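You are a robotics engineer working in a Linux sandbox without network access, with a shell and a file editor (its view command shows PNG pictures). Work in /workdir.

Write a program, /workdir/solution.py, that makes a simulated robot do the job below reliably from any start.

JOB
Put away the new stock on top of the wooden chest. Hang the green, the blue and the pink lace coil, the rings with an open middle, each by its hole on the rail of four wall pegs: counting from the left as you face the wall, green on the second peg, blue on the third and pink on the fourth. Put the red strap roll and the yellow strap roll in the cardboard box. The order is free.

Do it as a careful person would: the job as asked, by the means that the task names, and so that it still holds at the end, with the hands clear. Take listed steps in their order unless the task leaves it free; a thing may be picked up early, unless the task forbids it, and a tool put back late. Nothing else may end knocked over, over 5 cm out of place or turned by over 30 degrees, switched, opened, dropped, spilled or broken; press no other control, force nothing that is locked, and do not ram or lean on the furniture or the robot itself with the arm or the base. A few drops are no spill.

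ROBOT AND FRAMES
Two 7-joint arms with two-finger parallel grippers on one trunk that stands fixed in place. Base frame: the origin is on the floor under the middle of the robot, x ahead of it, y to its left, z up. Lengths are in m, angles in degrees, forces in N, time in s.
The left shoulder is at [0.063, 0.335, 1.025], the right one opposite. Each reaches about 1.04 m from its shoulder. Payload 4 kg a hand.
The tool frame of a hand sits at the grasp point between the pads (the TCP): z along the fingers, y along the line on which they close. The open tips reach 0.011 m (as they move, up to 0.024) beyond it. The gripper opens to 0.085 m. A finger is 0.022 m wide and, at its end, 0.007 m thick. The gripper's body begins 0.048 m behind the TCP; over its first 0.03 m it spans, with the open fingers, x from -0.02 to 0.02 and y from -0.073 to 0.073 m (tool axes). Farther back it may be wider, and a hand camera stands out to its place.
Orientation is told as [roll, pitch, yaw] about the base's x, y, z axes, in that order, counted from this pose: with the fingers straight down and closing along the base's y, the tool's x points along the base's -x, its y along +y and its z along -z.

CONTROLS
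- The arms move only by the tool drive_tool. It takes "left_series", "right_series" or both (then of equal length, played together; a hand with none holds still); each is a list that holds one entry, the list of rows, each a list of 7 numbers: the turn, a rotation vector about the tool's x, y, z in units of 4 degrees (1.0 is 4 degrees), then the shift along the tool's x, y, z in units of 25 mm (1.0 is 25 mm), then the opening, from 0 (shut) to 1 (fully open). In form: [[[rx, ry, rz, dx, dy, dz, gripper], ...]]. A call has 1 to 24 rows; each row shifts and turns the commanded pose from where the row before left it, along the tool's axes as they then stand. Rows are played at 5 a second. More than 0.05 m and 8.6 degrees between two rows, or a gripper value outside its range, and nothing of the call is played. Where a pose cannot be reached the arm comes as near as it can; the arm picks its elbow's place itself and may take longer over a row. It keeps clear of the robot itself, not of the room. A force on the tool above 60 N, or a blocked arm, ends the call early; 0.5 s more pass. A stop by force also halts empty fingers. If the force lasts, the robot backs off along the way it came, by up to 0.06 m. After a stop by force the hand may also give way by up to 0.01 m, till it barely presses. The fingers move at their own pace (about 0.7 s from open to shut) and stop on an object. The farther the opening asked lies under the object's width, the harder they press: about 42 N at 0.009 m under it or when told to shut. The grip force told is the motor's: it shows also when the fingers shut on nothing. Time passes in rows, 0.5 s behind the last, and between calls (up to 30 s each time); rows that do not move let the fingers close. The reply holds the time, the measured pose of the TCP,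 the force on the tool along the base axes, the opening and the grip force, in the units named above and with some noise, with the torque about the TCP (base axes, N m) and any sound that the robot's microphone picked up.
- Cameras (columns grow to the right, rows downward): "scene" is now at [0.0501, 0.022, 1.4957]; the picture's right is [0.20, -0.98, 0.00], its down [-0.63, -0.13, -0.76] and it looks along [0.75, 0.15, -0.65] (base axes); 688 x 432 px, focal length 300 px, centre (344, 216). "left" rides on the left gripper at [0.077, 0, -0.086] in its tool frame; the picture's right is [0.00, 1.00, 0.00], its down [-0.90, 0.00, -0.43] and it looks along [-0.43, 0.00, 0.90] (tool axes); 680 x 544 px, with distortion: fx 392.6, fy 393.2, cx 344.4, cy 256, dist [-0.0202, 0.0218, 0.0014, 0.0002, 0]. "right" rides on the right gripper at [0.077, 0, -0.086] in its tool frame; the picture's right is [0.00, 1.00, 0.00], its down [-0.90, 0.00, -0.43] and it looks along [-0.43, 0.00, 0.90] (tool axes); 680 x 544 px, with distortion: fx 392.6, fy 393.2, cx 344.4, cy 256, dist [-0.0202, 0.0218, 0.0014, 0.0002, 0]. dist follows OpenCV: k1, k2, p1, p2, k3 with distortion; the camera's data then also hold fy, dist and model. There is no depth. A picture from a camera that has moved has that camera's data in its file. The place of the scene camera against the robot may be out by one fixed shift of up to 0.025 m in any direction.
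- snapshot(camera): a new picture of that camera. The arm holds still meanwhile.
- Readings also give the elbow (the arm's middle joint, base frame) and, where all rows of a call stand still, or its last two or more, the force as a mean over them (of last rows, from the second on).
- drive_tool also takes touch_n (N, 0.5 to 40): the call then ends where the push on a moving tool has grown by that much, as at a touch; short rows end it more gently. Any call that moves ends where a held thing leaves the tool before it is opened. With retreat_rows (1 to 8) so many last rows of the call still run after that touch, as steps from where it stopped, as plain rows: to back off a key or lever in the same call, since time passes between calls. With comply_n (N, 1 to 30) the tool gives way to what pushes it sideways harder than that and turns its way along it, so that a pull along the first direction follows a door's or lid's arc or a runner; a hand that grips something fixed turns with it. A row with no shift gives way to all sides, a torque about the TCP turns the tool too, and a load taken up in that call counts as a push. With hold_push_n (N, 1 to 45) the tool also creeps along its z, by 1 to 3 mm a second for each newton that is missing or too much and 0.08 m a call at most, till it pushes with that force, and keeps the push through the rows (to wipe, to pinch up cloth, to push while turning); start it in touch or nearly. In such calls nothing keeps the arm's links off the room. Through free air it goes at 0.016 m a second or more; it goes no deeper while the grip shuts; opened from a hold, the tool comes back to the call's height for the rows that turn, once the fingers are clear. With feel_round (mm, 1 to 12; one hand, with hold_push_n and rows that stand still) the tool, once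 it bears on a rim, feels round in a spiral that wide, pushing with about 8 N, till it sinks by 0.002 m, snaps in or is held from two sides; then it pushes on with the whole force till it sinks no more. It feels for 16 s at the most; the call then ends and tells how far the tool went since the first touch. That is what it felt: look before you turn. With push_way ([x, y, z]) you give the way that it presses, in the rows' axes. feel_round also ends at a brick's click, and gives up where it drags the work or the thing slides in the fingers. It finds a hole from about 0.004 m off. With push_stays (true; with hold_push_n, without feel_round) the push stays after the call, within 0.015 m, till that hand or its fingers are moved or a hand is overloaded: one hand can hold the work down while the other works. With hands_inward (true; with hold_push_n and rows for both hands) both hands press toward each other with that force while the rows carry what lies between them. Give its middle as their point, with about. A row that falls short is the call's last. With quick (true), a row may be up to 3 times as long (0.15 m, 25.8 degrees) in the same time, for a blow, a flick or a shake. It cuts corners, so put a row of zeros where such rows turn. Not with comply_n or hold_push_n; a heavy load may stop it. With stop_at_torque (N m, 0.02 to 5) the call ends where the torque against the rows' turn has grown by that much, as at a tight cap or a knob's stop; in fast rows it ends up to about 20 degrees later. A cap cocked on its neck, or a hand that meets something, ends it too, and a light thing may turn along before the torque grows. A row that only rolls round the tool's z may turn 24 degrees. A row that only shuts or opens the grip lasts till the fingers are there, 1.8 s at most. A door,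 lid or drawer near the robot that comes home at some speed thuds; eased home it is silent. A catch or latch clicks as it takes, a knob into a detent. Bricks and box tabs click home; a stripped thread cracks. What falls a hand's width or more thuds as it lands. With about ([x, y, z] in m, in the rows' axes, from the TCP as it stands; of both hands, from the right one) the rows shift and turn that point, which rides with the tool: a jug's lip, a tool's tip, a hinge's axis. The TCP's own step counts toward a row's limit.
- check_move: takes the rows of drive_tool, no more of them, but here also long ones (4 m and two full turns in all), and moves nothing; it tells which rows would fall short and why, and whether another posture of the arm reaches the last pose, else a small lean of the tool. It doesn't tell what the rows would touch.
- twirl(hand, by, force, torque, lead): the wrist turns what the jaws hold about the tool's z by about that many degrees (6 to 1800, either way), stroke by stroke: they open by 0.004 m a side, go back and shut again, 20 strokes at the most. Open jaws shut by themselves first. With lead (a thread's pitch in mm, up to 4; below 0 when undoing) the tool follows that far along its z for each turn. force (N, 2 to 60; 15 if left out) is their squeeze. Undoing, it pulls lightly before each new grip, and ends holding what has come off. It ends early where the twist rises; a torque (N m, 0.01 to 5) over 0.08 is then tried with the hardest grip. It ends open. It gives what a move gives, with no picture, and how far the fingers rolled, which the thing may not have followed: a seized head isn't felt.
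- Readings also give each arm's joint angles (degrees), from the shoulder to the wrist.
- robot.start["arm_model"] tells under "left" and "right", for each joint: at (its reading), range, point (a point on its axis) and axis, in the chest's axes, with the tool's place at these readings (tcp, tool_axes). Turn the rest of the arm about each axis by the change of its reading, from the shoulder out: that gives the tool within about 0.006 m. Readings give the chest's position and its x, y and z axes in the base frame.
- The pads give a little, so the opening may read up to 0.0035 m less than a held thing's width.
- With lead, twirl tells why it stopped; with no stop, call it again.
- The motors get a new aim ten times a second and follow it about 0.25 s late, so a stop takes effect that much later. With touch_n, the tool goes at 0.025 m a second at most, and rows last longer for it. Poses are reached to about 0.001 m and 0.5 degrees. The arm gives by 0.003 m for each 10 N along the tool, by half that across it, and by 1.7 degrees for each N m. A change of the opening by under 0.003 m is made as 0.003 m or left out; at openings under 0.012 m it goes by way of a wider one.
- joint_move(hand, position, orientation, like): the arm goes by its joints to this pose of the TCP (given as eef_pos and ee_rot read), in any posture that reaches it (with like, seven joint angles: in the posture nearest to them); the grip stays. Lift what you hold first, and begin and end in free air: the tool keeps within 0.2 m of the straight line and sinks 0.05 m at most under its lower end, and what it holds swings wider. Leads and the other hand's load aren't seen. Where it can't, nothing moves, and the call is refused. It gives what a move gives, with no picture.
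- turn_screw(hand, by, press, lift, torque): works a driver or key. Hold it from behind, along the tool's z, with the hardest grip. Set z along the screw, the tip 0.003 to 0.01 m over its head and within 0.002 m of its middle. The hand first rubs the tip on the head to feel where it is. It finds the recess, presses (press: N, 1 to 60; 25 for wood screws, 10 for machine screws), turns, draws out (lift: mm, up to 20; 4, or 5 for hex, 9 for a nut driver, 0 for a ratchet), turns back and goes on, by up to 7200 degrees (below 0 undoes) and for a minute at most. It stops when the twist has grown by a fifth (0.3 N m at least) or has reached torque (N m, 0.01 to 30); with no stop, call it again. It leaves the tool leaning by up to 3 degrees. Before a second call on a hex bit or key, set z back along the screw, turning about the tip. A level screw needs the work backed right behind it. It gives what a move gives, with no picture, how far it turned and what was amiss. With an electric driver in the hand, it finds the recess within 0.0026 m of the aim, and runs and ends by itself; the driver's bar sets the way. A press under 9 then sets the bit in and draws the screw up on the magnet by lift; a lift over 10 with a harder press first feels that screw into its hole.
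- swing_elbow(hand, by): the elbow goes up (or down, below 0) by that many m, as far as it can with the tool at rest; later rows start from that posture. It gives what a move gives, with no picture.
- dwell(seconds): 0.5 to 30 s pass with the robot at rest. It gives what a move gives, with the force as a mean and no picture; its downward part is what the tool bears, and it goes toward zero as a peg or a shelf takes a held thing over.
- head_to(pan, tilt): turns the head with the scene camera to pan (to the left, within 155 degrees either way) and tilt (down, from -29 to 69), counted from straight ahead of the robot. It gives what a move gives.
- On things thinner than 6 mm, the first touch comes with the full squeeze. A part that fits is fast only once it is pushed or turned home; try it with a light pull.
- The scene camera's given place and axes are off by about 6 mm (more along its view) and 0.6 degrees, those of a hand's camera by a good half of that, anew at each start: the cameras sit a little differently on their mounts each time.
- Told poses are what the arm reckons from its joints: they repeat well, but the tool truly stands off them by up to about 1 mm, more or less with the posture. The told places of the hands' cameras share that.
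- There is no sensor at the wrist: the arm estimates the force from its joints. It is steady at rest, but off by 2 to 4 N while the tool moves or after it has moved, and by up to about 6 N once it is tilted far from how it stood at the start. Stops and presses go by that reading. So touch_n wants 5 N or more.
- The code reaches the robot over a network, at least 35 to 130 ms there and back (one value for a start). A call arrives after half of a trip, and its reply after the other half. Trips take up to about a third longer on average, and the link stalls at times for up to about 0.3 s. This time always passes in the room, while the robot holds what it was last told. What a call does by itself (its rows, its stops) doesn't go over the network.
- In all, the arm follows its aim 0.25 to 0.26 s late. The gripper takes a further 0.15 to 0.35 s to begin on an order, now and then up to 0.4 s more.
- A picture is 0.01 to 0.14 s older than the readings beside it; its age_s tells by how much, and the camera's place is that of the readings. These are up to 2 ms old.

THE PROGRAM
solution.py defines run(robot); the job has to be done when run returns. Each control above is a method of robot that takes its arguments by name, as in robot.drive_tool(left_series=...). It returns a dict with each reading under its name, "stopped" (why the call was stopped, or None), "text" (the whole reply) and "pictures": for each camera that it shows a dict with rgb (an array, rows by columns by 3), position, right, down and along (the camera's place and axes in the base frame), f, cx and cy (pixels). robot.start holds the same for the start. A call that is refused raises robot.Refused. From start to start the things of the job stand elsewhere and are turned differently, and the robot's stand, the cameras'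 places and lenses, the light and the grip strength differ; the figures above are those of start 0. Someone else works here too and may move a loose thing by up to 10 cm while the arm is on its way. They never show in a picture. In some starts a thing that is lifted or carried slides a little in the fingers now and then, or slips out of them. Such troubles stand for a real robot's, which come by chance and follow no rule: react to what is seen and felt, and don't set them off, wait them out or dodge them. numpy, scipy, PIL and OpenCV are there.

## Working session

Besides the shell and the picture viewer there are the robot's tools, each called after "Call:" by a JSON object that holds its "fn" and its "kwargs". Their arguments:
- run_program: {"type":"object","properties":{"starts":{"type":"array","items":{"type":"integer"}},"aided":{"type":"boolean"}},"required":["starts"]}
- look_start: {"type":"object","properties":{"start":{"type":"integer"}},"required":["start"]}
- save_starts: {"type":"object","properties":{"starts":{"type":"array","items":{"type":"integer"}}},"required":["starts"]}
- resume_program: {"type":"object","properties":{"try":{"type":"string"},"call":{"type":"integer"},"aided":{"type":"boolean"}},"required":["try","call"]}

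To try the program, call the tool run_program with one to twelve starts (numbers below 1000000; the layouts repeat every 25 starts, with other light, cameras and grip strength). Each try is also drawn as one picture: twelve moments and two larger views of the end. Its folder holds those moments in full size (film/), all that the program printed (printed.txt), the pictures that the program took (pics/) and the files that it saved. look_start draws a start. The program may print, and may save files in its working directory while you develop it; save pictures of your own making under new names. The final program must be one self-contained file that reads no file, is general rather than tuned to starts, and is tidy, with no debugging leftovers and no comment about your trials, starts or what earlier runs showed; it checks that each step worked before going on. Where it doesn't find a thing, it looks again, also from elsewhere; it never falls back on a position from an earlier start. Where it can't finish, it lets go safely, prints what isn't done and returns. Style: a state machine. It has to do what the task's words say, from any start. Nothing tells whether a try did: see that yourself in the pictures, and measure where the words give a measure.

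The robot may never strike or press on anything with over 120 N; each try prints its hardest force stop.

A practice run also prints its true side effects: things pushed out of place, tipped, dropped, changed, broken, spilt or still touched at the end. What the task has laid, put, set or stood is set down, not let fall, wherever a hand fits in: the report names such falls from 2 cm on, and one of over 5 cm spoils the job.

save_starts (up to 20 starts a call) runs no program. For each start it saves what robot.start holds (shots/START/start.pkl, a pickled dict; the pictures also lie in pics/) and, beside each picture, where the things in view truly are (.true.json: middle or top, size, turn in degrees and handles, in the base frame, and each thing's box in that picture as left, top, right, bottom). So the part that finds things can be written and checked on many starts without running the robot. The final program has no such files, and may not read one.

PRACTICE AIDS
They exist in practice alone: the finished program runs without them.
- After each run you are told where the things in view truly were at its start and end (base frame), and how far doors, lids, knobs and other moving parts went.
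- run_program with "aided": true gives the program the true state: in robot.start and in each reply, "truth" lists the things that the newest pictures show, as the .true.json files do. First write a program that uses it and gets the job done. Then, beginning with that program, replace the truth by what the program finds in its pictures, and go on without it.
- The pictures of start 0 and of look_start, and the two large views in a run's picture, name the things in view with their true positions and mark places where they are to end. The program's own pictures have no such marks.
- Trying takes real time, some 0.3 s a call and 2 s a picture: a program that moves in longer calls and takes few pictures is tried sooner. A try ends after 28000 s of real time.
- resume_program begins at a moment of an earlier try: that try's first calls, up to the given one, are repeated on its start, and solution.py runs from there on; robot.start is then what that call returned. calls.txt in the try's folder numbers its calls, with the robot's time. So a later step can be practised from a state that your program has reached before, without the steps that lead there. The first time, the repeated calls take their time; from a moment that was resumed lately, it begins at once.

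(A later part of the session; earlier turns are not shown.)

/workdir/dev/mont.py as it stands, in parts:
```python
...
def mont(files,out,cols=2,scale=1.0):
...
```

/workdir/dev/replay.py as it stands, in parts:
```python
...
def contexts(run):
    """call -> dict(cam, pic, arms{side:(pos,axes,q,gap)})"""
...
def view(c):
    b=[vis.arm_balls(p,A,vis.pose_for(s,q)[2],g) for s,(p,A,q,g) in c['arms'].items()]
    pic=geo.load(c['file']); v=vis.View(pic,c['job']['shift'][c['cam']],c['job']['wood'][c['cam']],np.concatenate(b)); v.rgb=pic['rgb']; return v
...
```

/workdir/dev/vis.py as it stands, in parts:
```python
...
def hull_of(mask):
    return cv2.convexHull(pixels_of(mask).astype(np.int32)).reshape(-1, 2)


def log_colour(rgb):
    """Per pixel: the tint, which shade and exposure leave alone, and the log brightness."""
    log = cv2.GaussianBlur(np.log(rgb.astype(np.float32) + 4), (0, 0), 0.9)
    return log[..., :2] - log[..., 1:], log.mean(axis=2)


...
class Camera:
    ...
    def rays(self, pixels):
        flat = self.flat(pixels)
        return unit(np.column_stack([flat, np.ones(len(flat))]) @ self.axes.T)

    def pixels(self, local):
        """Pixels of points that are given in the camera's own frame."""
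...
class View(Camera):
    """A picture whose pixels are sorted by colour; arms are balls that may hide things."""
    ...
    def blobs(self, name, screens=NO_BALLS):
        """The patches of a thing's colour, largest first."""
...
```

```bash
cd /workdir && cat dev/dbg.py dev/replay.py dev/lg.py dev/pics.py dev/build.sh dev/t_box.py; ls runs/013_start0 | head -30; python3 dev/lg.py 013_start5 | cut -c1-220 | head -150
```

```text
# ===== development only =====
import pickle as _pk, time as _time, traceback as _tb
_LOG = open("log.txt", "w")
def _log(*a):
    print(*a, file=_LOG, flush=True)
np.set_printoptions(precision=4, suppress=True, linewidth=220)
def _fmt(t):
    return "%s %s yaw %.0f lean %.0f mf %.1f dbt %.1f" % (t.name, t.centre, bearing(t.axes[:, 0]) % 180, t.lean, t.misfit * 1e3, t.doubt * 1e3)
_N = [0]; _JOB = [None]; _TRUTH = [None]
_call = Link.call
def _lcall(self, control, **a):
    try:
        return _call(self, control, **a)
    finally:
        _N[0] += 1; r = self.reading
        h = a.get("hand") or ("left" if "left_series" in a else "right" if "right_series" in a else None)
        if h: _log("  #%d %.1f %s %s p %s rpy %s q %s F %s gap %s %s" % (_N[0], r["clock"], control[:5], h[0], r[h + "_eef_pos"], r[h + "_ee_rot"], [int(x) for x in r[h + "_joint angles"]], r[h + "_contact_force"], r[h + "_finger_gap"], r["stopped"] or ""))
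        else: _log("  #%d %s %s" % (_N[0], control, a))
        if control == "snapshot": _TRUTH[0] = r.get("truth")
Link.call = _lcall
def _near(t):
    c = [x for x in (_TRUTH[0] or []) if "centre" in x and "drawer" not in x["name"]]
    if not c: return ""
    x = min(c, key=lambda x: np.linalg.norm(t.centre - x["centre"]))
    return " | true %s yaw %.0f tilt %s err %s" % (x["centre"], x["yaw"] % 180, x.get("tilt"), np.round((t.centre - x["centre"]) * 1e3, 1))
_obs = Room.observe
def _lobs(self, view, *a, **k):
    before = dict(self.things); seen = _obs(self, view, *a, **k)
    for n in SHAPES:
        if n in seen: t = self.things[n]; _log("      seen", _fmt(t), "*" if before.get(n) is not t else "(kept)", _near(t))
    return seen
Room.observe = _lobs
_lih = Job.between_fingers
def _llih(self, *a):
    t = _lih(self, *a); w = t.in_base(*self.arm.pose)
    _log("      in hand", t.centre,  "level tilt %.0f" % level_tilt(t), "yaw %.0f" % (bearing(t.axes[:, 0]) % 180), _near(w)); return t
Job.between_fingers = _llih
for _n in ("grasp", "boxing", "hanging", "relay"):
    def _w(f, n):
        def g(self, *a):
            self.depth = getattr(self, "depth", 0) + 1; t0 = _time.time()
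            try: p = f(self, *a)
            finally: self.depth -= 1
            if not self.depth:
                if p is None or p.position is None: _log("      plan", n, None)
                else: _log("      plan %s cost %.1f %s %s heading %.0f tilt %.0f open %.3f direct %s (%.1fs)" % (n, p.cost, p.arm.side if p.arm else "", p.position, bearing(p.axes[:, 1]) + 90, np.degrees(np.arctan2(p.axes[2, 0], -p.axes[2, 2])), p.opening, p.direct, _time.time() - t0))
            return p
        return g
    setattr(Planner, _n, _w(getattr(Planner, _n), _n))
for _s in State:
    def _w(f, s):
        def g(self):
            _log("==", s.name, self.target, "call", _N[0])
            if s is State.SURVEY or s is State.AIM:
                _pk.dump(dict(origin=self.room.origin, rail=self.room.rail, axes=self.room.axes, pegs=self.room.pegs, things={k: vars(v) for k, v in self.room.things.items()}, shift=self.shift, wood=self.wood, reading={k: v for k, v in self.link.reading.items() if k != "pictures"}), open("job_%03d.pkl" % _N[0], "wb"))
            try: return f(self)
            except Setback as e:
                _log("!! SETBACK", s.name, e); raise
            except Exception:
                _log(_tb.format_exc()); raise
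            finally:
                if s in (State.FIND_PEGS, State.FEEL_TOP) and self.room: _log("   room", self.room.origin, self.room.heading, np.array(self.room.pegs).ravel(), self.shift)
        return g
    setattr(Job, _s.name.lower(), _w(getattr(Job, _s.name.lower()), _s))
import sys,re,glob,pickle,json,ast; sys.path.insert(0,'/workdir/dev')
import numpy as np, cv2, geo
from pics import pic_files
import vis
def contexts(run):
    """call -> dict(cam, pic, arms{side:(pos,axes,q,gap)})"""
    P=pic_files(run); arms={}; out={}
    job=pickle.load(open(sorted(glob.glob(f'/workdir/runs/{run}/job_*.pkl'))[-1],'rb'))
    for l in open(f'/workdir/runs/{run}/log.txt'):
        m=re.match(r'  #(\d+) [\d.]+ \w+ ([lr]) p (\[.*?\]) rpy (\[.*?\]) q (\[.*?\]) F \[.*?\] gap ([\d.]+)',l)
        if m:
            A=vis.Rotation.from_euler('xyz',eval(m[4]),degrees=True).as_matrix()@np.diag([-1.,1,-1])
            arms[{'l':'left','r':'right'}[m[2]]]=(np.array(eval(m[3])),A,np.array(eval(m[5]),float),float(m[6]))
        m=re.match(r"  #(\d+) snapshot \{'camera': '(\w+)'",l)
        if m and int(m[1]) in P: out[int(m[1])]=dict(cam=m[2],file=P[int(m[1])][:-4],arms=dict(arms),job=job)
    return out
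def view(c):
    b=[vis.arm_balls(p,A,vis.pose_for(s,q)[2],g) for s,(p,A,q,g) in c['arms'].items()]
    pic=geo.load(c['file']); v=vis.View(pic,c['job']['shift'][c['cam']],c['job']['wood'][c['cam']],np.concatenate(b)); v.rgb=pic['rgb']; return v
def project(v,P): return v.pixels((np.asarray(P)-v.origin)@v.axes)
import sys,re
# compact view of a run's log: lg.py run [from] [to] [-v]
run=sys.argv[1]; a=int(sys.argv[2]) if len(sys.argv)>2 else 0; b=int(sys.argv[3]) if len(sys.argv)>3 else 10**9; v='-v' in sys.argv
n=0; tgt=None
for l in open(f'/workdir/runs/{run}/log.txt'):
    m=re.match(r'  #(\d+)',l)
    if m: n=int(m[1])
    if l.startswith('=='): tgt=l.split()[2]
    if not a<=n<=b: continue
    if not v:
        if 'seen' in l[:12] and not(('seen '+str(tgt)) in l or (tgt in('red','yellow') and 'seen box' in l)): continue
        if m and 'snapshot' in l: l='  #%d snap %s\n'%(n,l.split("'")[-2])
        elif m and ' joint ' in l and 'stopped' not in l: continue
        l=re.sub(r' rpy \[.*?\] q \[.*?\]','',l)
    print(re.sub(r' +',' ',l.rstrip())[:200])
import sys,re,glob; sys.path.insert(0,'/workdir/dev')
def pic_files(run):
    calls=[int(m[1]) for l in open(f'/workdir/runs/{run}/log.txt') if (m:=re.match(r'  #(\d+) snapshot',l))]
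    fs=[f for f in sorted(glob.glob(f'/workdir/runs/{run}/pics/*.png'),key=lambda f:int(f.split('/')[-1].split('_')[0])) if not f.split('/')[-1].startswith('000')]
    return dict(zip(calls,fs))
if __name__=='__main__':
    from mont import mont
    import cv2
    P=pic_files(sys.argv[1]); ims=[]
    for c in sys.argv[4:]:
        im=cv2.imread(P[int(c)]); cv2.putText(im,'#'+c,(5,25),0,0.9,(0,255,255),2); ims.append(im)
    mont(ims,'/tmp/m.png',int(sys.argv[2]),float(sys.argv[3]))
#!/bin/bash
cd /workdir; cat dev/p0_head.py dev/p1_vision.py dev/p2_room.py dev/p3_job.py > dev/vis.py
if [ "$1" = final ]; then cp dev/vis.py solution.py; else cat dev/vis.py dev/dbg.py > solution.py; fi
python3 -m py_compile solution.py && wc -l solution.py
from replay import *; from vis import *; from mont import mont
run=sys.argv[1]; C=contexts(run); ims=[]
for n in map(int,sys.argv[2:]):
    v=view(C[n]); im=v.rgb[:,:,::-1].copy()
    for k,m in enumerate(components(opened(v.has('box',0.12),5),150)):
        cv2.drawContours(im,cv2.findContours(m.astype(np.uint8),cv2.RETR_EXTERNAL,1)[0],-1,(255,255,0),1)
    cv2.putText(im,'#%d'%n,(5,25),0,0.9,(0,255,255),2); ims.append(im)
mont(ims,'/tmp/m.png',3,0.85)
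calls.txt
film
film.png
job_026.pkl
job_028.pkl
job_043.pkl
job_045.pkl
job_049.pkl
job_051.pkl
job_065.pkl
job_067.pkl
job_083.pkl
job_085.pkl
job_097.pkl
job_099.pkl
job_103.pkl
job_105.pkl
job_107.pkl
job_108.pkl
job_124.pkl
job_127.pkl
job_142.pkl
job_144.pkl
job_146.pkl
job_147.pkl
job_149.pkl
job_150.pkl
job_152.pkl
job_153.pkl
job_155.pkl
== FIND_CHEST None call 0
 #1 5.5 drive l p [0.4472, 0.2428, 1.219] F [-0.6, -2.4, -0.9] gap 0.0852
 #2 6.3 drive l p [0.4511, 0.2484, 1.2181] F [-0.3, -3.6, 0.6] gap 0.0852
 #3 snap left
 #4 10.1 drive l p [0.3286, 0.3304, 1.1001] F [-0.5, -1.3, 1.2] gap 0.0852
 #5 15.7 drive r p [0.443, -0.2402, 1.2184] F [4.0, -0.4, 0.5] gap 0.0852
 #6 16.7 drive r p [0.4506, -0.2481, 1.2177] F [1.7, 0.5, 1.4] gap 0.0852
 #7 snap right
 #8 20.4 drive r p [0.33, -0.3301, 1.1003] F [0.5, 0.8, 0.7] gap 0.0852
 #9 head_to {'pan': 0, 'tilt': 35}
 #10 snap scene
== FIND_PEGS None call 10
 #11 27.7 drive l p [0.6452, 0.1725, 1.3555] F [0.6, -1.8, -1.2] gap 0.0852
 #12 snap left
 #13 29.7 drive l p [0.6445, 0.0503, 1.3551] F [1.2, -0.9, -0.1] gap 0.0852
 #14 snap left
 #15 34.6 drive l p [0.3318, 0.3313, 1.1006] F [-1.2, -0.2, -1.1] gap 0.0852
 #16 38.2 drive r p [0.6452, -0.1471, 1.3545] F [2.7, 0.0, -0.1] gap 0.0852
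 #17 snap right
 #18 40.2 drive r p [0.6447, -0.0287, 1.356] F [2.5, -0.4, 1.2] gap 0.0852
 #19 snap right
 room [0.9515 0.0107 0.8589] 0.030634473345955364 [ 0.8449 0.2509 1.1612 0.8438 0.0908 1.1613 0.8442 -0.0692 1.161 0.8452 -0.2301 1.1598] {'left': array([ 0.0055, 0.0017, -0.0017]), 'right': array([0.
== FEEL_TOP None call 19
 #20 43.8 drive r p [0.6906, -0.0783, 0.9621] F [1.8, -0.8, -0.8] gap 0.0852
 #21 snap right
 #22 46.8 drive r p [0.6906, -0.0784, 0.9629] F [1.7, -0.8, -0.3] gap 0.0
 #23 50.2 drive r p [0.6921, -0.0801, 0.8957] F [1.7, 0.7, 1.8] gap 0.0
 #24 54.4 drive r p [0.6925, -0.08, 0.8837] F [0.4, -0.9, 1.8] gap 0.0 stopped in row 18 (right hand): the force on the tool changed by as much as was asked; the commanded pose now lies on the row's l
 #25 56.0 drive r p [0.6914, -0.0796, 0.9623] F [0.5, 0.2, 1.6] gap 0.0
 #26 58.2 drive r p [0.6914, -0.0795, 0.9623] F [0.4, 0.5, 1.1] gap 0.0852
 room [0.9515 0.0107 0.8595] 0.030634473345955364 [ 0.8449 0.2509 1.1612 0.8438 0.0908 1.1613 0.8442 -0.0692 1.161 0.8452 -0.2301 1.1598] {'left': array([ 0.0055, 0.0017, -0.0017]), 'right': array([0.
== SURVEY None call 26
 #27 61.8 drive r p [0.3304, -0.3299, 1.102] F [0.9, 0.1, 1.8] gap 0.0852
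 #28 snap scene
== CHOOSE None call 28
== AIM red call 28
 plan grasp cost 4.1 left [0.8551 0.063 0.8778] heading -15 tilt 30 open 0.085 direct True (0.7s)
 #29 68.5 drive l p [0.8553, 0.0634, 0.9592] F [-0.8, -1.3, -1.4] gap 0.0852
 #30 snap left
 seen red [0.8527 0.0624 0.8685] yaw 0 lean 0 mf 0.3 dbt 2.7 * | true [0.851, 0.061, 0.869] yaw 159 tilt 0 err [ 1.7 1.4 -0.5]
 plan grasp cost 2.3 left [0.8537 0.0621 0.8778] heading -15 tilt 30 open 0.085 direct True (0.6s)
 #31 71.3 drive l p [0.8531, 0.0625, 0.9563] F [-0.1, -0.8, 0.0] gap 0.0852
 #32 snap left
 seen red [0.8526 0.0623 0.8684] yaw 180 lean 0 mf 0.3 dbt 2.5 * | true [0.851, 0.061, 0.869] yaw 159 tilt 0 err [ 1.6 1.3 -0.6]
== GRASP red call 32
 #33 75.7 drive l p [0.8539, 0.0619, 0.8778] F [-0.6, -0.8, 0.6] gap 0.0852
 #34 snap left
 in hand [-0.0071 -0.0002 0.0075] level tilt 30 yaw 153 | true [0.851, 0.061, 0.869] yaw 159 tilt 0 err [ 0.6 1.7 -1.3]
 #35 78.4 drive l p [0.8537, 0.0619, 0.8789] F [0.4, -1.2, 1.7] gap 0.0744
 #36 80.6 drive l p [0.8551, 0.0622, 0.9577] F [-0.5, -1.1, -1.6] gap 0.0744
== BOX red call 36
 plan boxing cost 0.4 [0.8259 0.2621 0.8853] heading 7 tilt 30 open 0.085 direct True (0.5s)
 #37 83.6 drive l p [0.8254, 0.2613, 0.9634] F [-0.3, -0.7, -0.5] gap 0.0744
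 #38 snap left
 in hand [-0.007 -0.0006 0.0075] level tilt 29 yaw 148 | true [0.823, 0.261, 0.954] yaw 1 tilt 0 err [-0. 0.6 -0.6]
 seen box [0.7743 0.2824 0.8841] yaw 142 lean 0 mf 0.2 dbt 4.5 * | true [0.773, 0.282, 0.885] yaw 141 tilt 0 err [ 1.3 0.4 -0.9]
 #39 88.8 drive l p [0.8262, 0.2618, 0.8937] F [0.8, -0.3, -0.3] gap 0.0744
 #40 92.8 drive l p [0.8253, 0.2617, 0.8825] F [0.4, 0.1, 1.2] gap 0.0744 stopped in row 17 (left hand): the force on the tool changed by as much as was asked; the commanded pose now lies on the row's
 #41 94.4 drive l p [0.8252, 0.2617, 0.8824] F [0.3, 0.1, 0.3] gap 0.0852
 #42 96.1 drive l p [0.826, 0.2628, 0.9652] F [-0.6, 0.0, -1.5] gap 0.0852
== SURVEY red call 42
 #43 99.8 drive l p [0.3298, 0.3286, 1.0983] F [0.0, -1.3, -0.3] gap 0.0852
 #44 snap scene
 seen box [0.7743 0.2824 0.8841] yaw 142 lean 0 mf 0.2 dbt 4.5 (kept) | true [0.773, 0.282, 0.885] yaw 141 tilt 0 err [ 1.3 0.4 -0.9]
 seen red [0.8229 0.262 0.8724] yaw 34 lean 8 mf 0.0 dbt 4.0 (kept) | true [0.823, 0.261, 0.873] yaw 1 tilt 0 err [-0.1 1. -0.6]
== CHOOSE red call 44
== AIM yellow call 44
 plan grasp cost 15.9 right [ 0.8899 -0.0541 0.8779] heading 15 tilt 40 open 0.085 direct False (0.3s)
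 #45 106.2 drive r p [0.8902, -0.0551, 0.9583] F [2.2, 1.1, -0.3] gap 0.0852
 #46 snap right
 seen yellow [ 0.8893 -0.0531 0.8685] yaw 180 lean 0 mf 0.3 dbt 2.4 * | true [0.89, -0.054, 0.869] yaw 43 tilt 0 err [-0.7 0.9 -0.5]
 plan grasp cost 13.9 right [ 0.8881 -0.0534 0.8779] heading 15 tilt 40 open 0.085 direct False (0.1s)
 #47 108.4 drive r p [0.8882, -0.0528, 0.9576] F [2.0, -0.7, -2.6] gap 0.0852
 #48 snap right
 seen yellow [ 0.8891 -0.053 0.8685] yaw 0 lean 0 mf 0.3 dbt 2.4 * | true [0.89, -0.054, 0.869] yaw 43 tilt 0 err [-0.9 1. -0.5]
== GRASP yellow call 48
 #49 112.8 drive r p [0.8874, -0.0525, 0.878] F [1.9, -0.6, 0.3] gap 0.0852
 #50 snap right
 in hand [-0.0062 0.0009 0.0087] level tilt 35 yaw 12 | true [0.89, -0.054, 0.869] yaw 43 tilt 0 err [-1.6 0.8 -1.7]
 #51 115.4 drive r p [0.8874, -0.0525, 0.8782] F [1.6, 0.5, -1.6] gap 0.0748
 #52 117.6 drive r p [0.8888, -0.0536, 0.959] F [1.9, 0.0, -0.6] gap 0.0748
== RELAY yellow call 52
 plan relay cost 1.3 [0.7216 0.0406 0.8816] heading 30 tilt 35 open 0.085 direct True (0.6s)
 #53 120.5 drive r p [0.7216, 0.0402, 0.9603] F [2.9, -1.2, -0.9] gap 0.0748
 #54 121.8 swing r p [0.7213, 0.0405, 0.9608] F [1.7, 0.0, 0.6] gap 0.0748
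 #55 snap right
 plan relay cost 1.2 [0.7216 0.0406 0.8816] heading 30 tilt 35 open 0.085 direct True (0.3s)
 #56 126.7 drive r p [0.7212, 0.0401, 0.8888] F [4.5, -0.1, -1.8] gap 0.0748
 #57 129.7 drive r p [0.7214, 0.0406, 0.8818] F [1.5, -0.1, -0.3] gap 0.0748 stopped in row 12 (right hand): the force on the tool changed by as much as was asked; the commanded pose now lies on the r
 #58 131.3 drive r p [0.7214, 0.0406, 0.8818] F [1.7, 1.1, -0.7] gap 0.0852
 #59 132.8 drive r p [0.721, 0.0397, 0.9609] F [2.8, 1.1, 0.0] gap 0.0852
== SURVEY yellow call 59
 #60 136.6 drive r p [0.3306, -0.3295, 1.1011] F [2.5, 0.1, 0.4] gap 0.0852
 #61 snap scene
 seen box [0.7743 0.2824 0.8841] yaw 142 lean 0 mf 0.2 dbt 4.5 (kept) | true [0.773, 0.282, 0.885] yaw 141 tilt 0 err [ 1.3 0.4 -0.9]
 seen yellow [0.7213 0.0405 0.8711] yaw 20 lean 4 mf 0.0 dbt 4.0 (kept) | true [0.723, 0.042, 0.869] yaw 58 tilt 0 err [-1.7 -1.5 2.1]
== CHOOSE yellow call 61
== AIM yellow call 61
 plan grasp cost 2.6 left [0.7223 0.0404 0.8759] heading -5 tilt 10 open 0.085 direct True (0.5s)
 #62 141.8 drive l p [0.7219, 0.0407, 0.9558] F [-1.3, 1.1, 0.2] gap 0.0852
 #63 snap left
 seen box [0.7854 0.2174 0.8845] yaw 107 lean 0 mf 1.3 dbt 53.8 * | true [0.823, 0.261, 0.873] yaw 1 tilt 0 err [-37.6 -43.6 11.5]
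 seen yellow [0.724 0.0429 0.8678] yaw 0 lean 0 mf 0.5 dbt 2.6 * | true [0.723, 0.042, 0.869] yaw 58 tilt 0 err [ 1. 0.9 -1.2]
 plan grasp cost 1.5 left [0.725 0.043 0.8759] heading 5 tilt 10 open 0.085 direct True (0.3s)
 #64 144.0 drive l p [0.7255, 0.0426, 0.9568] F [-0.7, -0.5, -0.6] gap 0.0852
 #65 snap left
 seen box [0.6881 0.0364 0.8845] yaw 96 lean 0 mf 0.4 dbt 53.5 * | true [0.723, 0.042, 0.869] yaw 58 tilt 0 err [-34.9 -5.6 15.5]
 seen yellow [0.7264 0.0432 0.8707] yaw 180 lean 0 mf 0.3 dbt 3.5 * | true [0.723, 0.042, 0.869] yaw 58 tilt 0 err [3.4 1.2 1.7]
== GRASP yellow call 65
 #66 148.8 drive l p [0.7244, 0.0423, 0.8747] F [-0.4, -0.1, 1.6] gap 0.0852
 #67 snap left
 in hand [-0.0014 -0.0011 0.009 ] level tilt -21 yaw 0 | true [0.723, 0.042, 0.869] yaw 58 tilt 0 err [ 1.5 1.3 -3.4]
 #68 151.0 drive l p [0.7245, 0.0425, 0.8768] F [0.2, -0.2, 2.3] gap 0.0752
 #69 152.6 drive l p [0.7245, 0.0428, 0.9545] F [-1.0, -1.1, -0.6] gap 0.0748
== BOX yellow call 69
 plan boxing cost 2.6 [0.664 0.0132 0.8934] heading 216 tilt 0 open 0.085 direct True (0.5s)
 #70 158.3 drive l p [0.6646, 0.0126, 0.9732] F [0.0, 1.0, -0.7] gap 0.0748
 #71 snap left
 in hand [-0.0061 0.0012 0.0098] level tilt 3 yaw 1 | true [0.668, 0.015, 0.962] yaw 90 tilt 13 err [0.8 2. 1.4]
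 #72 snap scene
 seen box [0.7651 0.2798 0.8845] yaw 142 lean 0 mf 2.1 dbt 21.9 * | true [0.773, 0.282, 0.885] yaw 141 tilt 0 err [-7.9 -2.2 -0.5]
 plan boxing cost 0.5 [0.7389 0.3064 0.8827] heading 7 tilt 3 open 0.085 direct True (0.2s)
 #73 165.5 drive l p [0.7388, 0.3071, 0.9646] F [-1.2, -0.7, 0.1] gap 0.0748
 #74 snap left
 in hand [-0.0038 -0.0007 0.0112] level tilt -14 yaw 174 | true [0.734, 0.306, 0.952] yaw 60 tilt 10 err [1.6 1.5 1.2]
 seen box [0.7505 0.3041 0.8846] yaw 141 lean 0 mf 1.7 dbt 5.2 * | true [0.773, 0.282, 0.885] yaw 141 tilt 0 err [-22.5 22.1 -0.4]
 plan boxing cost 0.0 [0.7232 0.3446 0.8924] heading 6 tilt 0 open 0.085 direct True (0.5s)
 #75 168.1 drive l p [0.7237, 0.3446, 0.9719] F [-0.9, -0.9, -0.7] gap 0.0748
 #76 snap left
 in hand [-0.0045 -0.0004 0.0123] level tilt -14 yaw 148 | true [0.718, 0.344, 0.96] yaw 60 tilt 14 err [ 1.2 0.5 -0.4]
 seen box [0.7745 0.2832 0.8837] yaw 142 lean 0 mf 0.2 dbt 5.8 * | true [0.773, 0.282, 0.885] yaw 141 tilt 0 err [ 1.5 1.2 -1.3]
 plan boxing cost 0.4 [0.7243 0.3097 0.8953] heading -8 tilt 0 open 0.085 direct True (0.3s)
 #77 170.7 drive l p [0.7237, 0.3091, 0.9752] F [-1.4, 1.7, -0.4] gap 0.0748
 #78 snap left
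 in hand [-0.0068 0.0011 0.0137] level tilt 2 yaw 133 | true [0.719, 0.31, 0.963] yaw 45 tilt 14 err [-2.2 -0.9 -1.5]
 seen box [0.7745 0.2824 0.8839] yaw 142 lean 0 mf 0.3 dbt 4.9 * | true [0.773, 0.282, 0.885] yaw 141 tilt 0 err [ 1.5 0.4 -1.1]
 #79 175.0 drive l p [0.7237, 0.3095, 0.9026] F [0.3, -0.6, 1.4] gap 0.0748
 #80 178.8 drive l p [0.7245, 0.3097, 0.8926] F [-0.9, 0.3, 2.1] gap 0.0748 stopped in row 15 (left hand): the force on the tool changed by as much as was asked; the commanded pose now lies on the row
 #81 180.2 drive l p [0.7245, 0.3097, 0.8926] F [-0.6, 0.1, 1.6] gap 0.0852
 #82 181.8 drive l p [0.7242, 0.3098, 0.9745] F [0.3, -1.0, -1.0] gap 0.0852
== SURVEY yellow call 82
 #83 185.0 drive l p [0.3286, 0.329, 1.0995] F [0.9, -0.2, -0.7] gap 0.0852
 #84 snap scene
 seen box [0.7745 0.2824 0.8839] yaw 142 lean 0 mf 0.3 dbt 4.9 (kept) | true [0.773, 0.282, 0.885] yaw 141 tilt 0 err [ 1.5 0.4 -1.1]
== CHOOSE yellow call 84
== AIM green call 84
 plan grasp cost 2.6 left [0.5763 0.1073 0.8764] heading -65 tilt 0 open 0.085 direct True (0.4s)
 #85 189.8 drive l p [0.5771, 0.107, 0.9553] F [-2.6, 1.6, 0.1] gap 0.0852
 #86 snap left
 seen green [0.5693 0.1083 0.8739] yaw 167 lean 0 mf 0.3 dbt 3.7 * | true [0.569, 0.11, 0.871] yaw 173 tilt 0 err [ 0.3 -1.7 2.9]
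```

```bash
cd /workdir/dev && cat > t_ov.py <<'EOF'
# overlay blobs' masks and free outline points:  t_ov.py RUN name:call ...
from replay import *; from vis import *; from mont import mont
run=sys.argv[1]; C=contexts(run); ims=[]
for a in sys.argv[2:]:
    name,n=a.split(':'); n=int(n)
    v=view(C[n]); im=v.rgb[:,:,::-1].copy()
    masks=[]
    sb,rb=View.straight_blob,View.round_blob
    View.straight_blob=lambda s,m,*a:(masks.append(m),sb(s,m,*a))[1]
    View.round_blob=lambda s,m,*a:(masks.append(m),rb(s,m,*a))[1]
    bl=v.blobs(name); View.straight_blob,View.round_blob=sb,rb
    for m,b in zip(masks,bl):
        cv2.drawContours(im,cv2.findContours(m.astype(np.uint8),cv2.RETR_EXTERNAL,1)[0],-1,(255,255,0),1)
        if name=='box':
            for p in v.pixels(b.outline@v.axes): cv2.circle(im,tuple(np.round(p).astype(int)),2,(0,0,255),-1)
        else:
            h=hull_of(m); r=v.rays(h)
            for nn in b.outline: cv2.circle(im,tuple(map(int,h[(r@nn).argmax()])),3,(0,0,255),-1)
    cv2.putText(im,'#%d %s'%(n,name),(5,25),0,0.9,(0,255,255),2); ims.append(im)
mont(ims,'/tmp/m.png',min(3,len(ims)),0.9)
EOF
python3 t_ov.py 013_start5 yellow:65 yellow:67 yellow:74 box:74 box:76 yellow:78; cd ..; python3 dev/lg.py 013_start5 84 | cut -c1-200
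```

```text
 #84 snap scene
 seen box [0.7745 0.2824 0.8839] yaw 142 lean 0 mf 0.3 dbt 4.9 (kept) | true [0.773, 0.282, 0.885] yaw 141 tilt 0 err [ 1.5 0.4 -1.1]
== CHOOSE yellow call 84
== AIM green call 84
 plan grasp cost 2.6 left [0.5763 0.1073 0.8764] heading -65 tilt 0 open 0.085 direct True (0.4s)
 #85 189.8 drive l p [0.5771, 0.107, 0.9553] F [-2.6, 1.6, 0.1] gap 0.0852
 #86 snap left
 seen green [0.5693 0.1083 0.8739] yaw 167 lean 0 mf 0.3 dbt 3.7 * | true [0.569, 0.11, 0.871] yaw 173 tilt 0 err [ 0.3 -1.7 2.9]
 plan grasp cost 8.8 left [0.5699 0.1081 0.8811] heading -15 tilt 10 open 0.085 direct True (0.1s)
 #87 192.8 drive l p [0.5692, 0.1094, 0.9618] F [-0.3, -0.3, -0.8] gap 0.0852
 #88 snap left
 seen green [0.5694 0.1105 0.8738] yaw 169 lean 0 mf 0.4 dbt 3.3 * | true [0.569, 0.11, 0.871] yaw 173 tilt 0 err [0.4 0.5 2.8]
== GRASP green call 88
 #89 197.7 drive l p [0.5696, 0.1081, 0.8799] F [-1.2, -1.0, 2.2] gap 0.0852
 #90 snap left
 in hand [-0.0021 -0.0022 0.0083] level tilt 12 yaw 179 | true [0.569, 0.11, 0.871] yaw 173 tilt 0 err [0.6 0.4 0.3]
 #91 200.0 drive l p [0.5696, 0.1079, 0.8807] F [-1.7, -0.7, 0.2] gap 0.0684
 #92 201.8 drive l p [0.5701, 0.1086, 0.9611] F [-0.1, 0.0, -2.4] gap 0.0684
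== HANG green call 92
 plan hanging cost 0.3 [0.871 0.0908 1.1578] heading 0 tilt 94 open 0.085 direct True (0.0s)
 #93 205.6 drive l p [0.7862, 0.0921, 1.1698] F [1.6, -1.9, -1.1] gap 0.068
 #94 206.8 swing l p [0.7863, 0.0926, 1.1698] F [1.2, -2.2, -0.6] gap 0.068
 #95 snap left
 in hand [-0.0023 -0.0002 0.0084] level tilt 11 yaw 179 | true [0.796, 0.092, 1.168] yaw 56 tilt 84 err [-1.2 0.8 0.1]
 plan hanging cost 0.3 [0.8709 0.0906 1.158 ] heading 0 tilt 93 open 0.085 direct True (0.0s)
 #96 211.4 drive l p [0.8712, 0.0931, 1.1585] F [0.8, -2.1, 0.0] gap 0.068
 #97 snap left
 in hand [-0.002 -0.0003 0.0084] level tilt 10 yaw 180 | true [0.881, 0.092, 1.157] yaw 55 tilt 84 err [-1.3 1.4 0.1]
 #98 215.2 drive l p [0.871, 0.0926, 1.1494] F [2.1, -2.6, 2.6] gap 0.068 stopped in row 14 (left hand): the force on the tool changed by as much as was asked; the commanded pose now lies on the row's
 #99 217.0 drive l p [0.871, 0.0925, 1.1494] F [1.7, -2.4, 1.6] gap 0.0852
 #100 218.7 drive l p [0.7862, 0.0929, 1.1609] F [2.6, -1.1, 0.4] gap 0.0852
== SURVEY green call 100
 #101 223.3 drive l p [0.3298, 0.3297, 1.102] F [0.0, 0.6, -0.1] gap 0.0852
 #102 snap scene
 seen green [0.8795 0.0928 1.148 ] yaw 8 lean 84 mf 0.0 dbt 4.0 (kept) | true [0.883, 0.089, 1.146] yaw 105 tilt 94 err [-3.5 3.8 2. ]
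== CHOOSE green call 102
== AIM blue call 102
 plan grasp cost 3.0 right [ 0.6078 -0.0613 0.8744] heading 30 tilt 0 open 0.085 direct True (0.2s)
 #103 227.5 drive r p [0.608, -0.0611, 0.9538] F [2.3, 1.7, 1.2] gap 0.0852
 #104 snap right
 seen blue [ 0.6071 -0.0635 0.8702] yaw 20 lean 0 mf 0.4 dbt 2.8 * | true [0.608, -0.063, 0.871] yaw 24 tilt 0 err [-0.9 -0.5 -0.8]
 plan grasp cost 2.4 right [ 0.6071 -0.0635 0.8774] heading 40 tilt 0 open 0.085 direct True (0.1s)
 #105 229.6 drive r p [0.6069, -0.0638, 0.9576] F [2.0, 0.3, 0.4] gap 0.0852
 #106 snap right
 seen blue [ 0.6071 -0.0634 0.8703] yaw 17 lean 0 mf 0.4 dbt 2.6 * | true [0.608, -0.063, 0.871] yaw 24 tilt 0 err [-0.9 -0.4 -0.7]
== GRASP blue call 106
 #107 234.3 drive r p [0.6067, -0.0636, 0.8772] F [1.2, -0.2, 2.4] gap 0.0852
 #108 snap right
 in hand [0.0001 0.0001 0.0083] level tilt -1 yaw 20 | true [0.608, -0.063, 0.871] yaw 24 tilt 0 err [-1.2 -0.6 -2.1]
 #109 236.4 drive r p [0.6069, -0.064, 0.8777] F [0.9, -0.9, -0.8] gap 0.0744
 #110 237.9 drive r p [0.607, -0.063, 0.9572] F [-0.9, -1.4, 0.4] gap 0.0744
== HANG blue call 110
 plan hanging cost 0.9 [ 0.8716 -0.0692 1.1572] heading 0 tilt 81 open 0.085 direct True (0.0s)
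 #111 241.9 drive r p [0.7863, -0.0694, 1.1697] F [2.0, 0.4, 0.2] gap 0.0744
 #112 244.2 swing r p [0.7862, -0.0692, 1.1693] F [4.6, 1.4, 0.0] gap 0.0744
 #113 snap right
 in hand [ 0.0011 -0. 0.0071] level tilt -1 yaw 23 | true [0.793, -0.07, 1.17] yaw 117 tilt 81 err [ 0.3 0.8 -0.7]
 plan hanging cost 0.9 [ 0.8727 -0.0692 1.156 ] heading 0 tilt 81 open 0.085 direct True (0.0s)
 #114 248.8 drive r p [0.8711, -0.0692, 1.158] F [5.4, 0.3, 0.5] gap 0.0744
 #115 snap right
 in hand [ 0.0014 -0.0003 0.0065] level tilt -1 yaw 26 | true [0.877, -0.069, 1.159] yaw 117 tilt 81 err [ 0.7 0.1 -0.7]
 #116 253.2 drive r p [0.8715, -0.0684, 1.1454] F [3.2, 1.7, 2.5] gap 0.0744 stopped in row 17 (right hand): the force on the tool changed by as much as was asked; the commanded pose now lies on the r
 #117 254.8 drive r p [0.8715, -0.0683, 1.1454] F [3.0, 0.8, 1.9] gap 0.0852
 #118 256.4 drive r p [0.7868, -0.069, 1.1574] F [4.8, 0.8, 1.4] gap 0.0852
== SURVEY blue call 118
 #119 260.6 drive r p [0.3294, -0.3291, 1.1007] F [0.9, 0.4, 0.3] gap 0.0852
 #120 snap scene
 seen blue [ 0.8781 -0.068 1.1458] yaw 104 lean 82 mf 0.0 dbt 4.0 (kept) | true [0.89, -0.07, 1.142] yaw 74 tilt 89 err [-11.9 2. 3.8]
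== CHOOSE blue call 120
== AIM pink call 120
 plan grasp cost 2.4 right [ 0.5839 -0.212 0.8737] heading -30 tilt 0 open 0.085 direct True (0.2s)
 #121 264.1 drive r p [0.5853, -0.2125, 0.9545] F [0.9, -0.6, 0.1] gap 0.0852
 #122 snap right
 seen pink [ 0.5797 -0.2122 0.8727] yaw 161 lean 0 mf 0.5 dbt 3.0 * | true [0.579, -0.212, 0.871] yaw 146 tilt 0 err [ 0.7 -0.2 1.7]
 plan grasp cost 7.1 right [ 0.5797 -0.2122 0.8767] heading -35 tilt 0 open 0.085 direct True (0.1s)
 #123 265.6 drive r p [0.5799, -0.2119, 0.9561] F [0.1, 0.5, -1.1] gap 0.0852
 #124 snap right
 seen pink [ 0.5795 -0.2123 0.8728] yaw 160 lean 0 mf 0.5 dbt 2.9 * | true [0.579, -0.212, 0.871] yaw 146 tilt 0 err [ 0.5 -0.3 1.8]
== GRASP pink call 124
 #125 270.1 drive r p [0.5801, -0.2125, 0.8763] F [0.3, 1.3, -0.3] gap 0.0852
 #126 snap right
 in hand [-0.0019 -0.0003 0.0068] level tilt -3 yaw 178 | true [0.579, -0.212, 0.871] yaw 146 tilt 0 err [-0.3 0.8 -1.5]
 #127 272.3 drive r p [0.5802, -0.2125, 0.8772] F [-0.7, 1.0, 3.1] gap 0.076
 #128 273.7 drive r p [0.5793, -0.2129, 0.956] F [2.1, 0.0, -0.6] gap 0.076
== HANG pink call 128
 plan hanging cost 0.3 [ 0.8745 -0.23 1.1579] heading 0 tilt 79 open 0.085 direct True (0.0s)
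 #129 277.6 drive r p [0.7902, -0.2294, 1.1702] F [2.8, 1.2, 0.9] gap 0.076
 #130 snap right
 in hand [-0.003 -0.0012 0.0077] level tilt 0 yaw 177 | true [0.795, -0.229, 1.168] yaw 6 tilt 79 err [ 2.2 0.9 -2.1]
 plan hanging cost 0.2 [ 0.8735 -0.2313 1.1587] heading 0 tilt 82 open 0.085 direct True (0.0s)
 #131 282.0 drive r p [0.8747, -0.23, 1.157] F [3.0, 0.6, 1.0] gap 0.076
 #132 snap right
 in hand [-0.0028 -0.0013 0.0086] level tilt 1 yaw 1 | true [0.879, -0.23, 1.156] yaw 5 tilt 79 err [ 3.6 1.4 -3.4]
 #133 286.8 drive r p [0.8751, -0.2312, 1.1468] F [2.9, 0.1, 1.7] gap 0.076 stopped in row 19 (right hand): the force on the tool changed by as much as was asked; the commanded pose now lies on the ro
 #134 288.6 drive r p [0.8743, -0.2293, 1.1464] F [4.0, -0.5, 0.4] gap 0.0852
 #135 290.2 drive r p [0.7899, -0.2293, 1.1582] F [5.1, -0.5, 1.2] gap 0.0852
== SURVEY pink call 135
 #136 293.7 drive r p [0.3288, -0.3301, 1.1025] F [0.0, -0.7, 0.5] gap 0.0852
 #137 snap scene
 seen pink [ 0.8822 -0.2279 1.142 ] yaw 172 lean 78 mf 0.0 dbt 4.0 (kept) | true [0.888, -0.23, 1.143] yaw 11 tilt 96 err [-5.8 2.1 -1. ]
== CHOOSE pink call 137
== FINISH pink call 137
```

View /tmp/m.png

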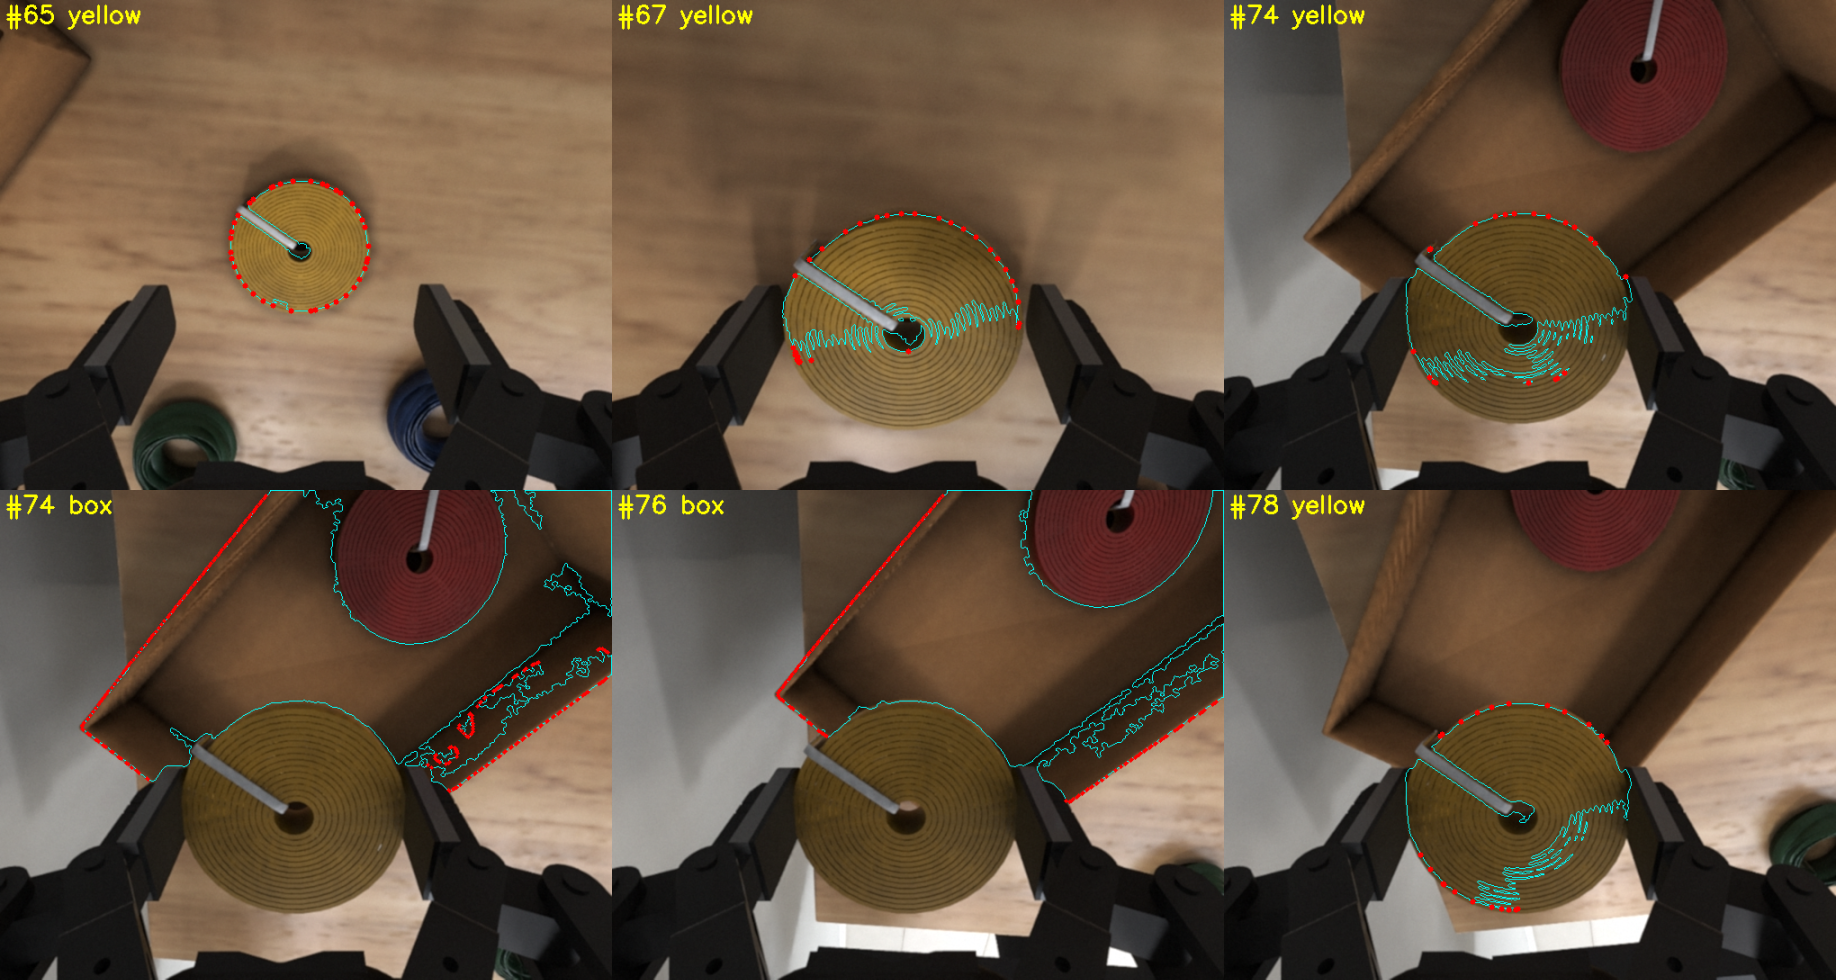

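```bash
cd /workdir/dev && cat > t_tint.py <<'EOF'
# false-colour picture of tints relative to wood
from replay import *; from vis import *; from mont import mont
ims=[]
for a in sys.argv[1:]:
    run,n=a.split(':'); c=contexts(run)[int(n)]; v=view(c)
    t,b=log_colour(v.rgb); t=t-c['job']['wood'][c['cam']]
    ims.append(v.rgb[:,:,::-1].copy())
    for ch in (t[...,1]-t[...,0],(t[...,1]+t[...,0])/2):
        im=cv2.applyColorMap(np.clip((ch+0.3)/0.9*255,0,255).astype(np.uint8),cv2.COLORMAP_TURBO)
        bar=cv2.applyColorMap(np.tile(np.linspace(0,255,450).astype(np.uint8),(14,1)),cv2.COLORMAP_TURBO); im[:14,:450]=bar
        for k in range(10): cv2.putText(im,'%.1f'%(k/10-0.3),(k*50,28),0,0.4,(255,255,255),1)
        ims.append(im)
mont(ims,'/tmp/m.png',3,0.8)
EOF
python3 t_tint.py 013_start5:67 013_start5:74 013_start0:47
```

```text
(no output)
```

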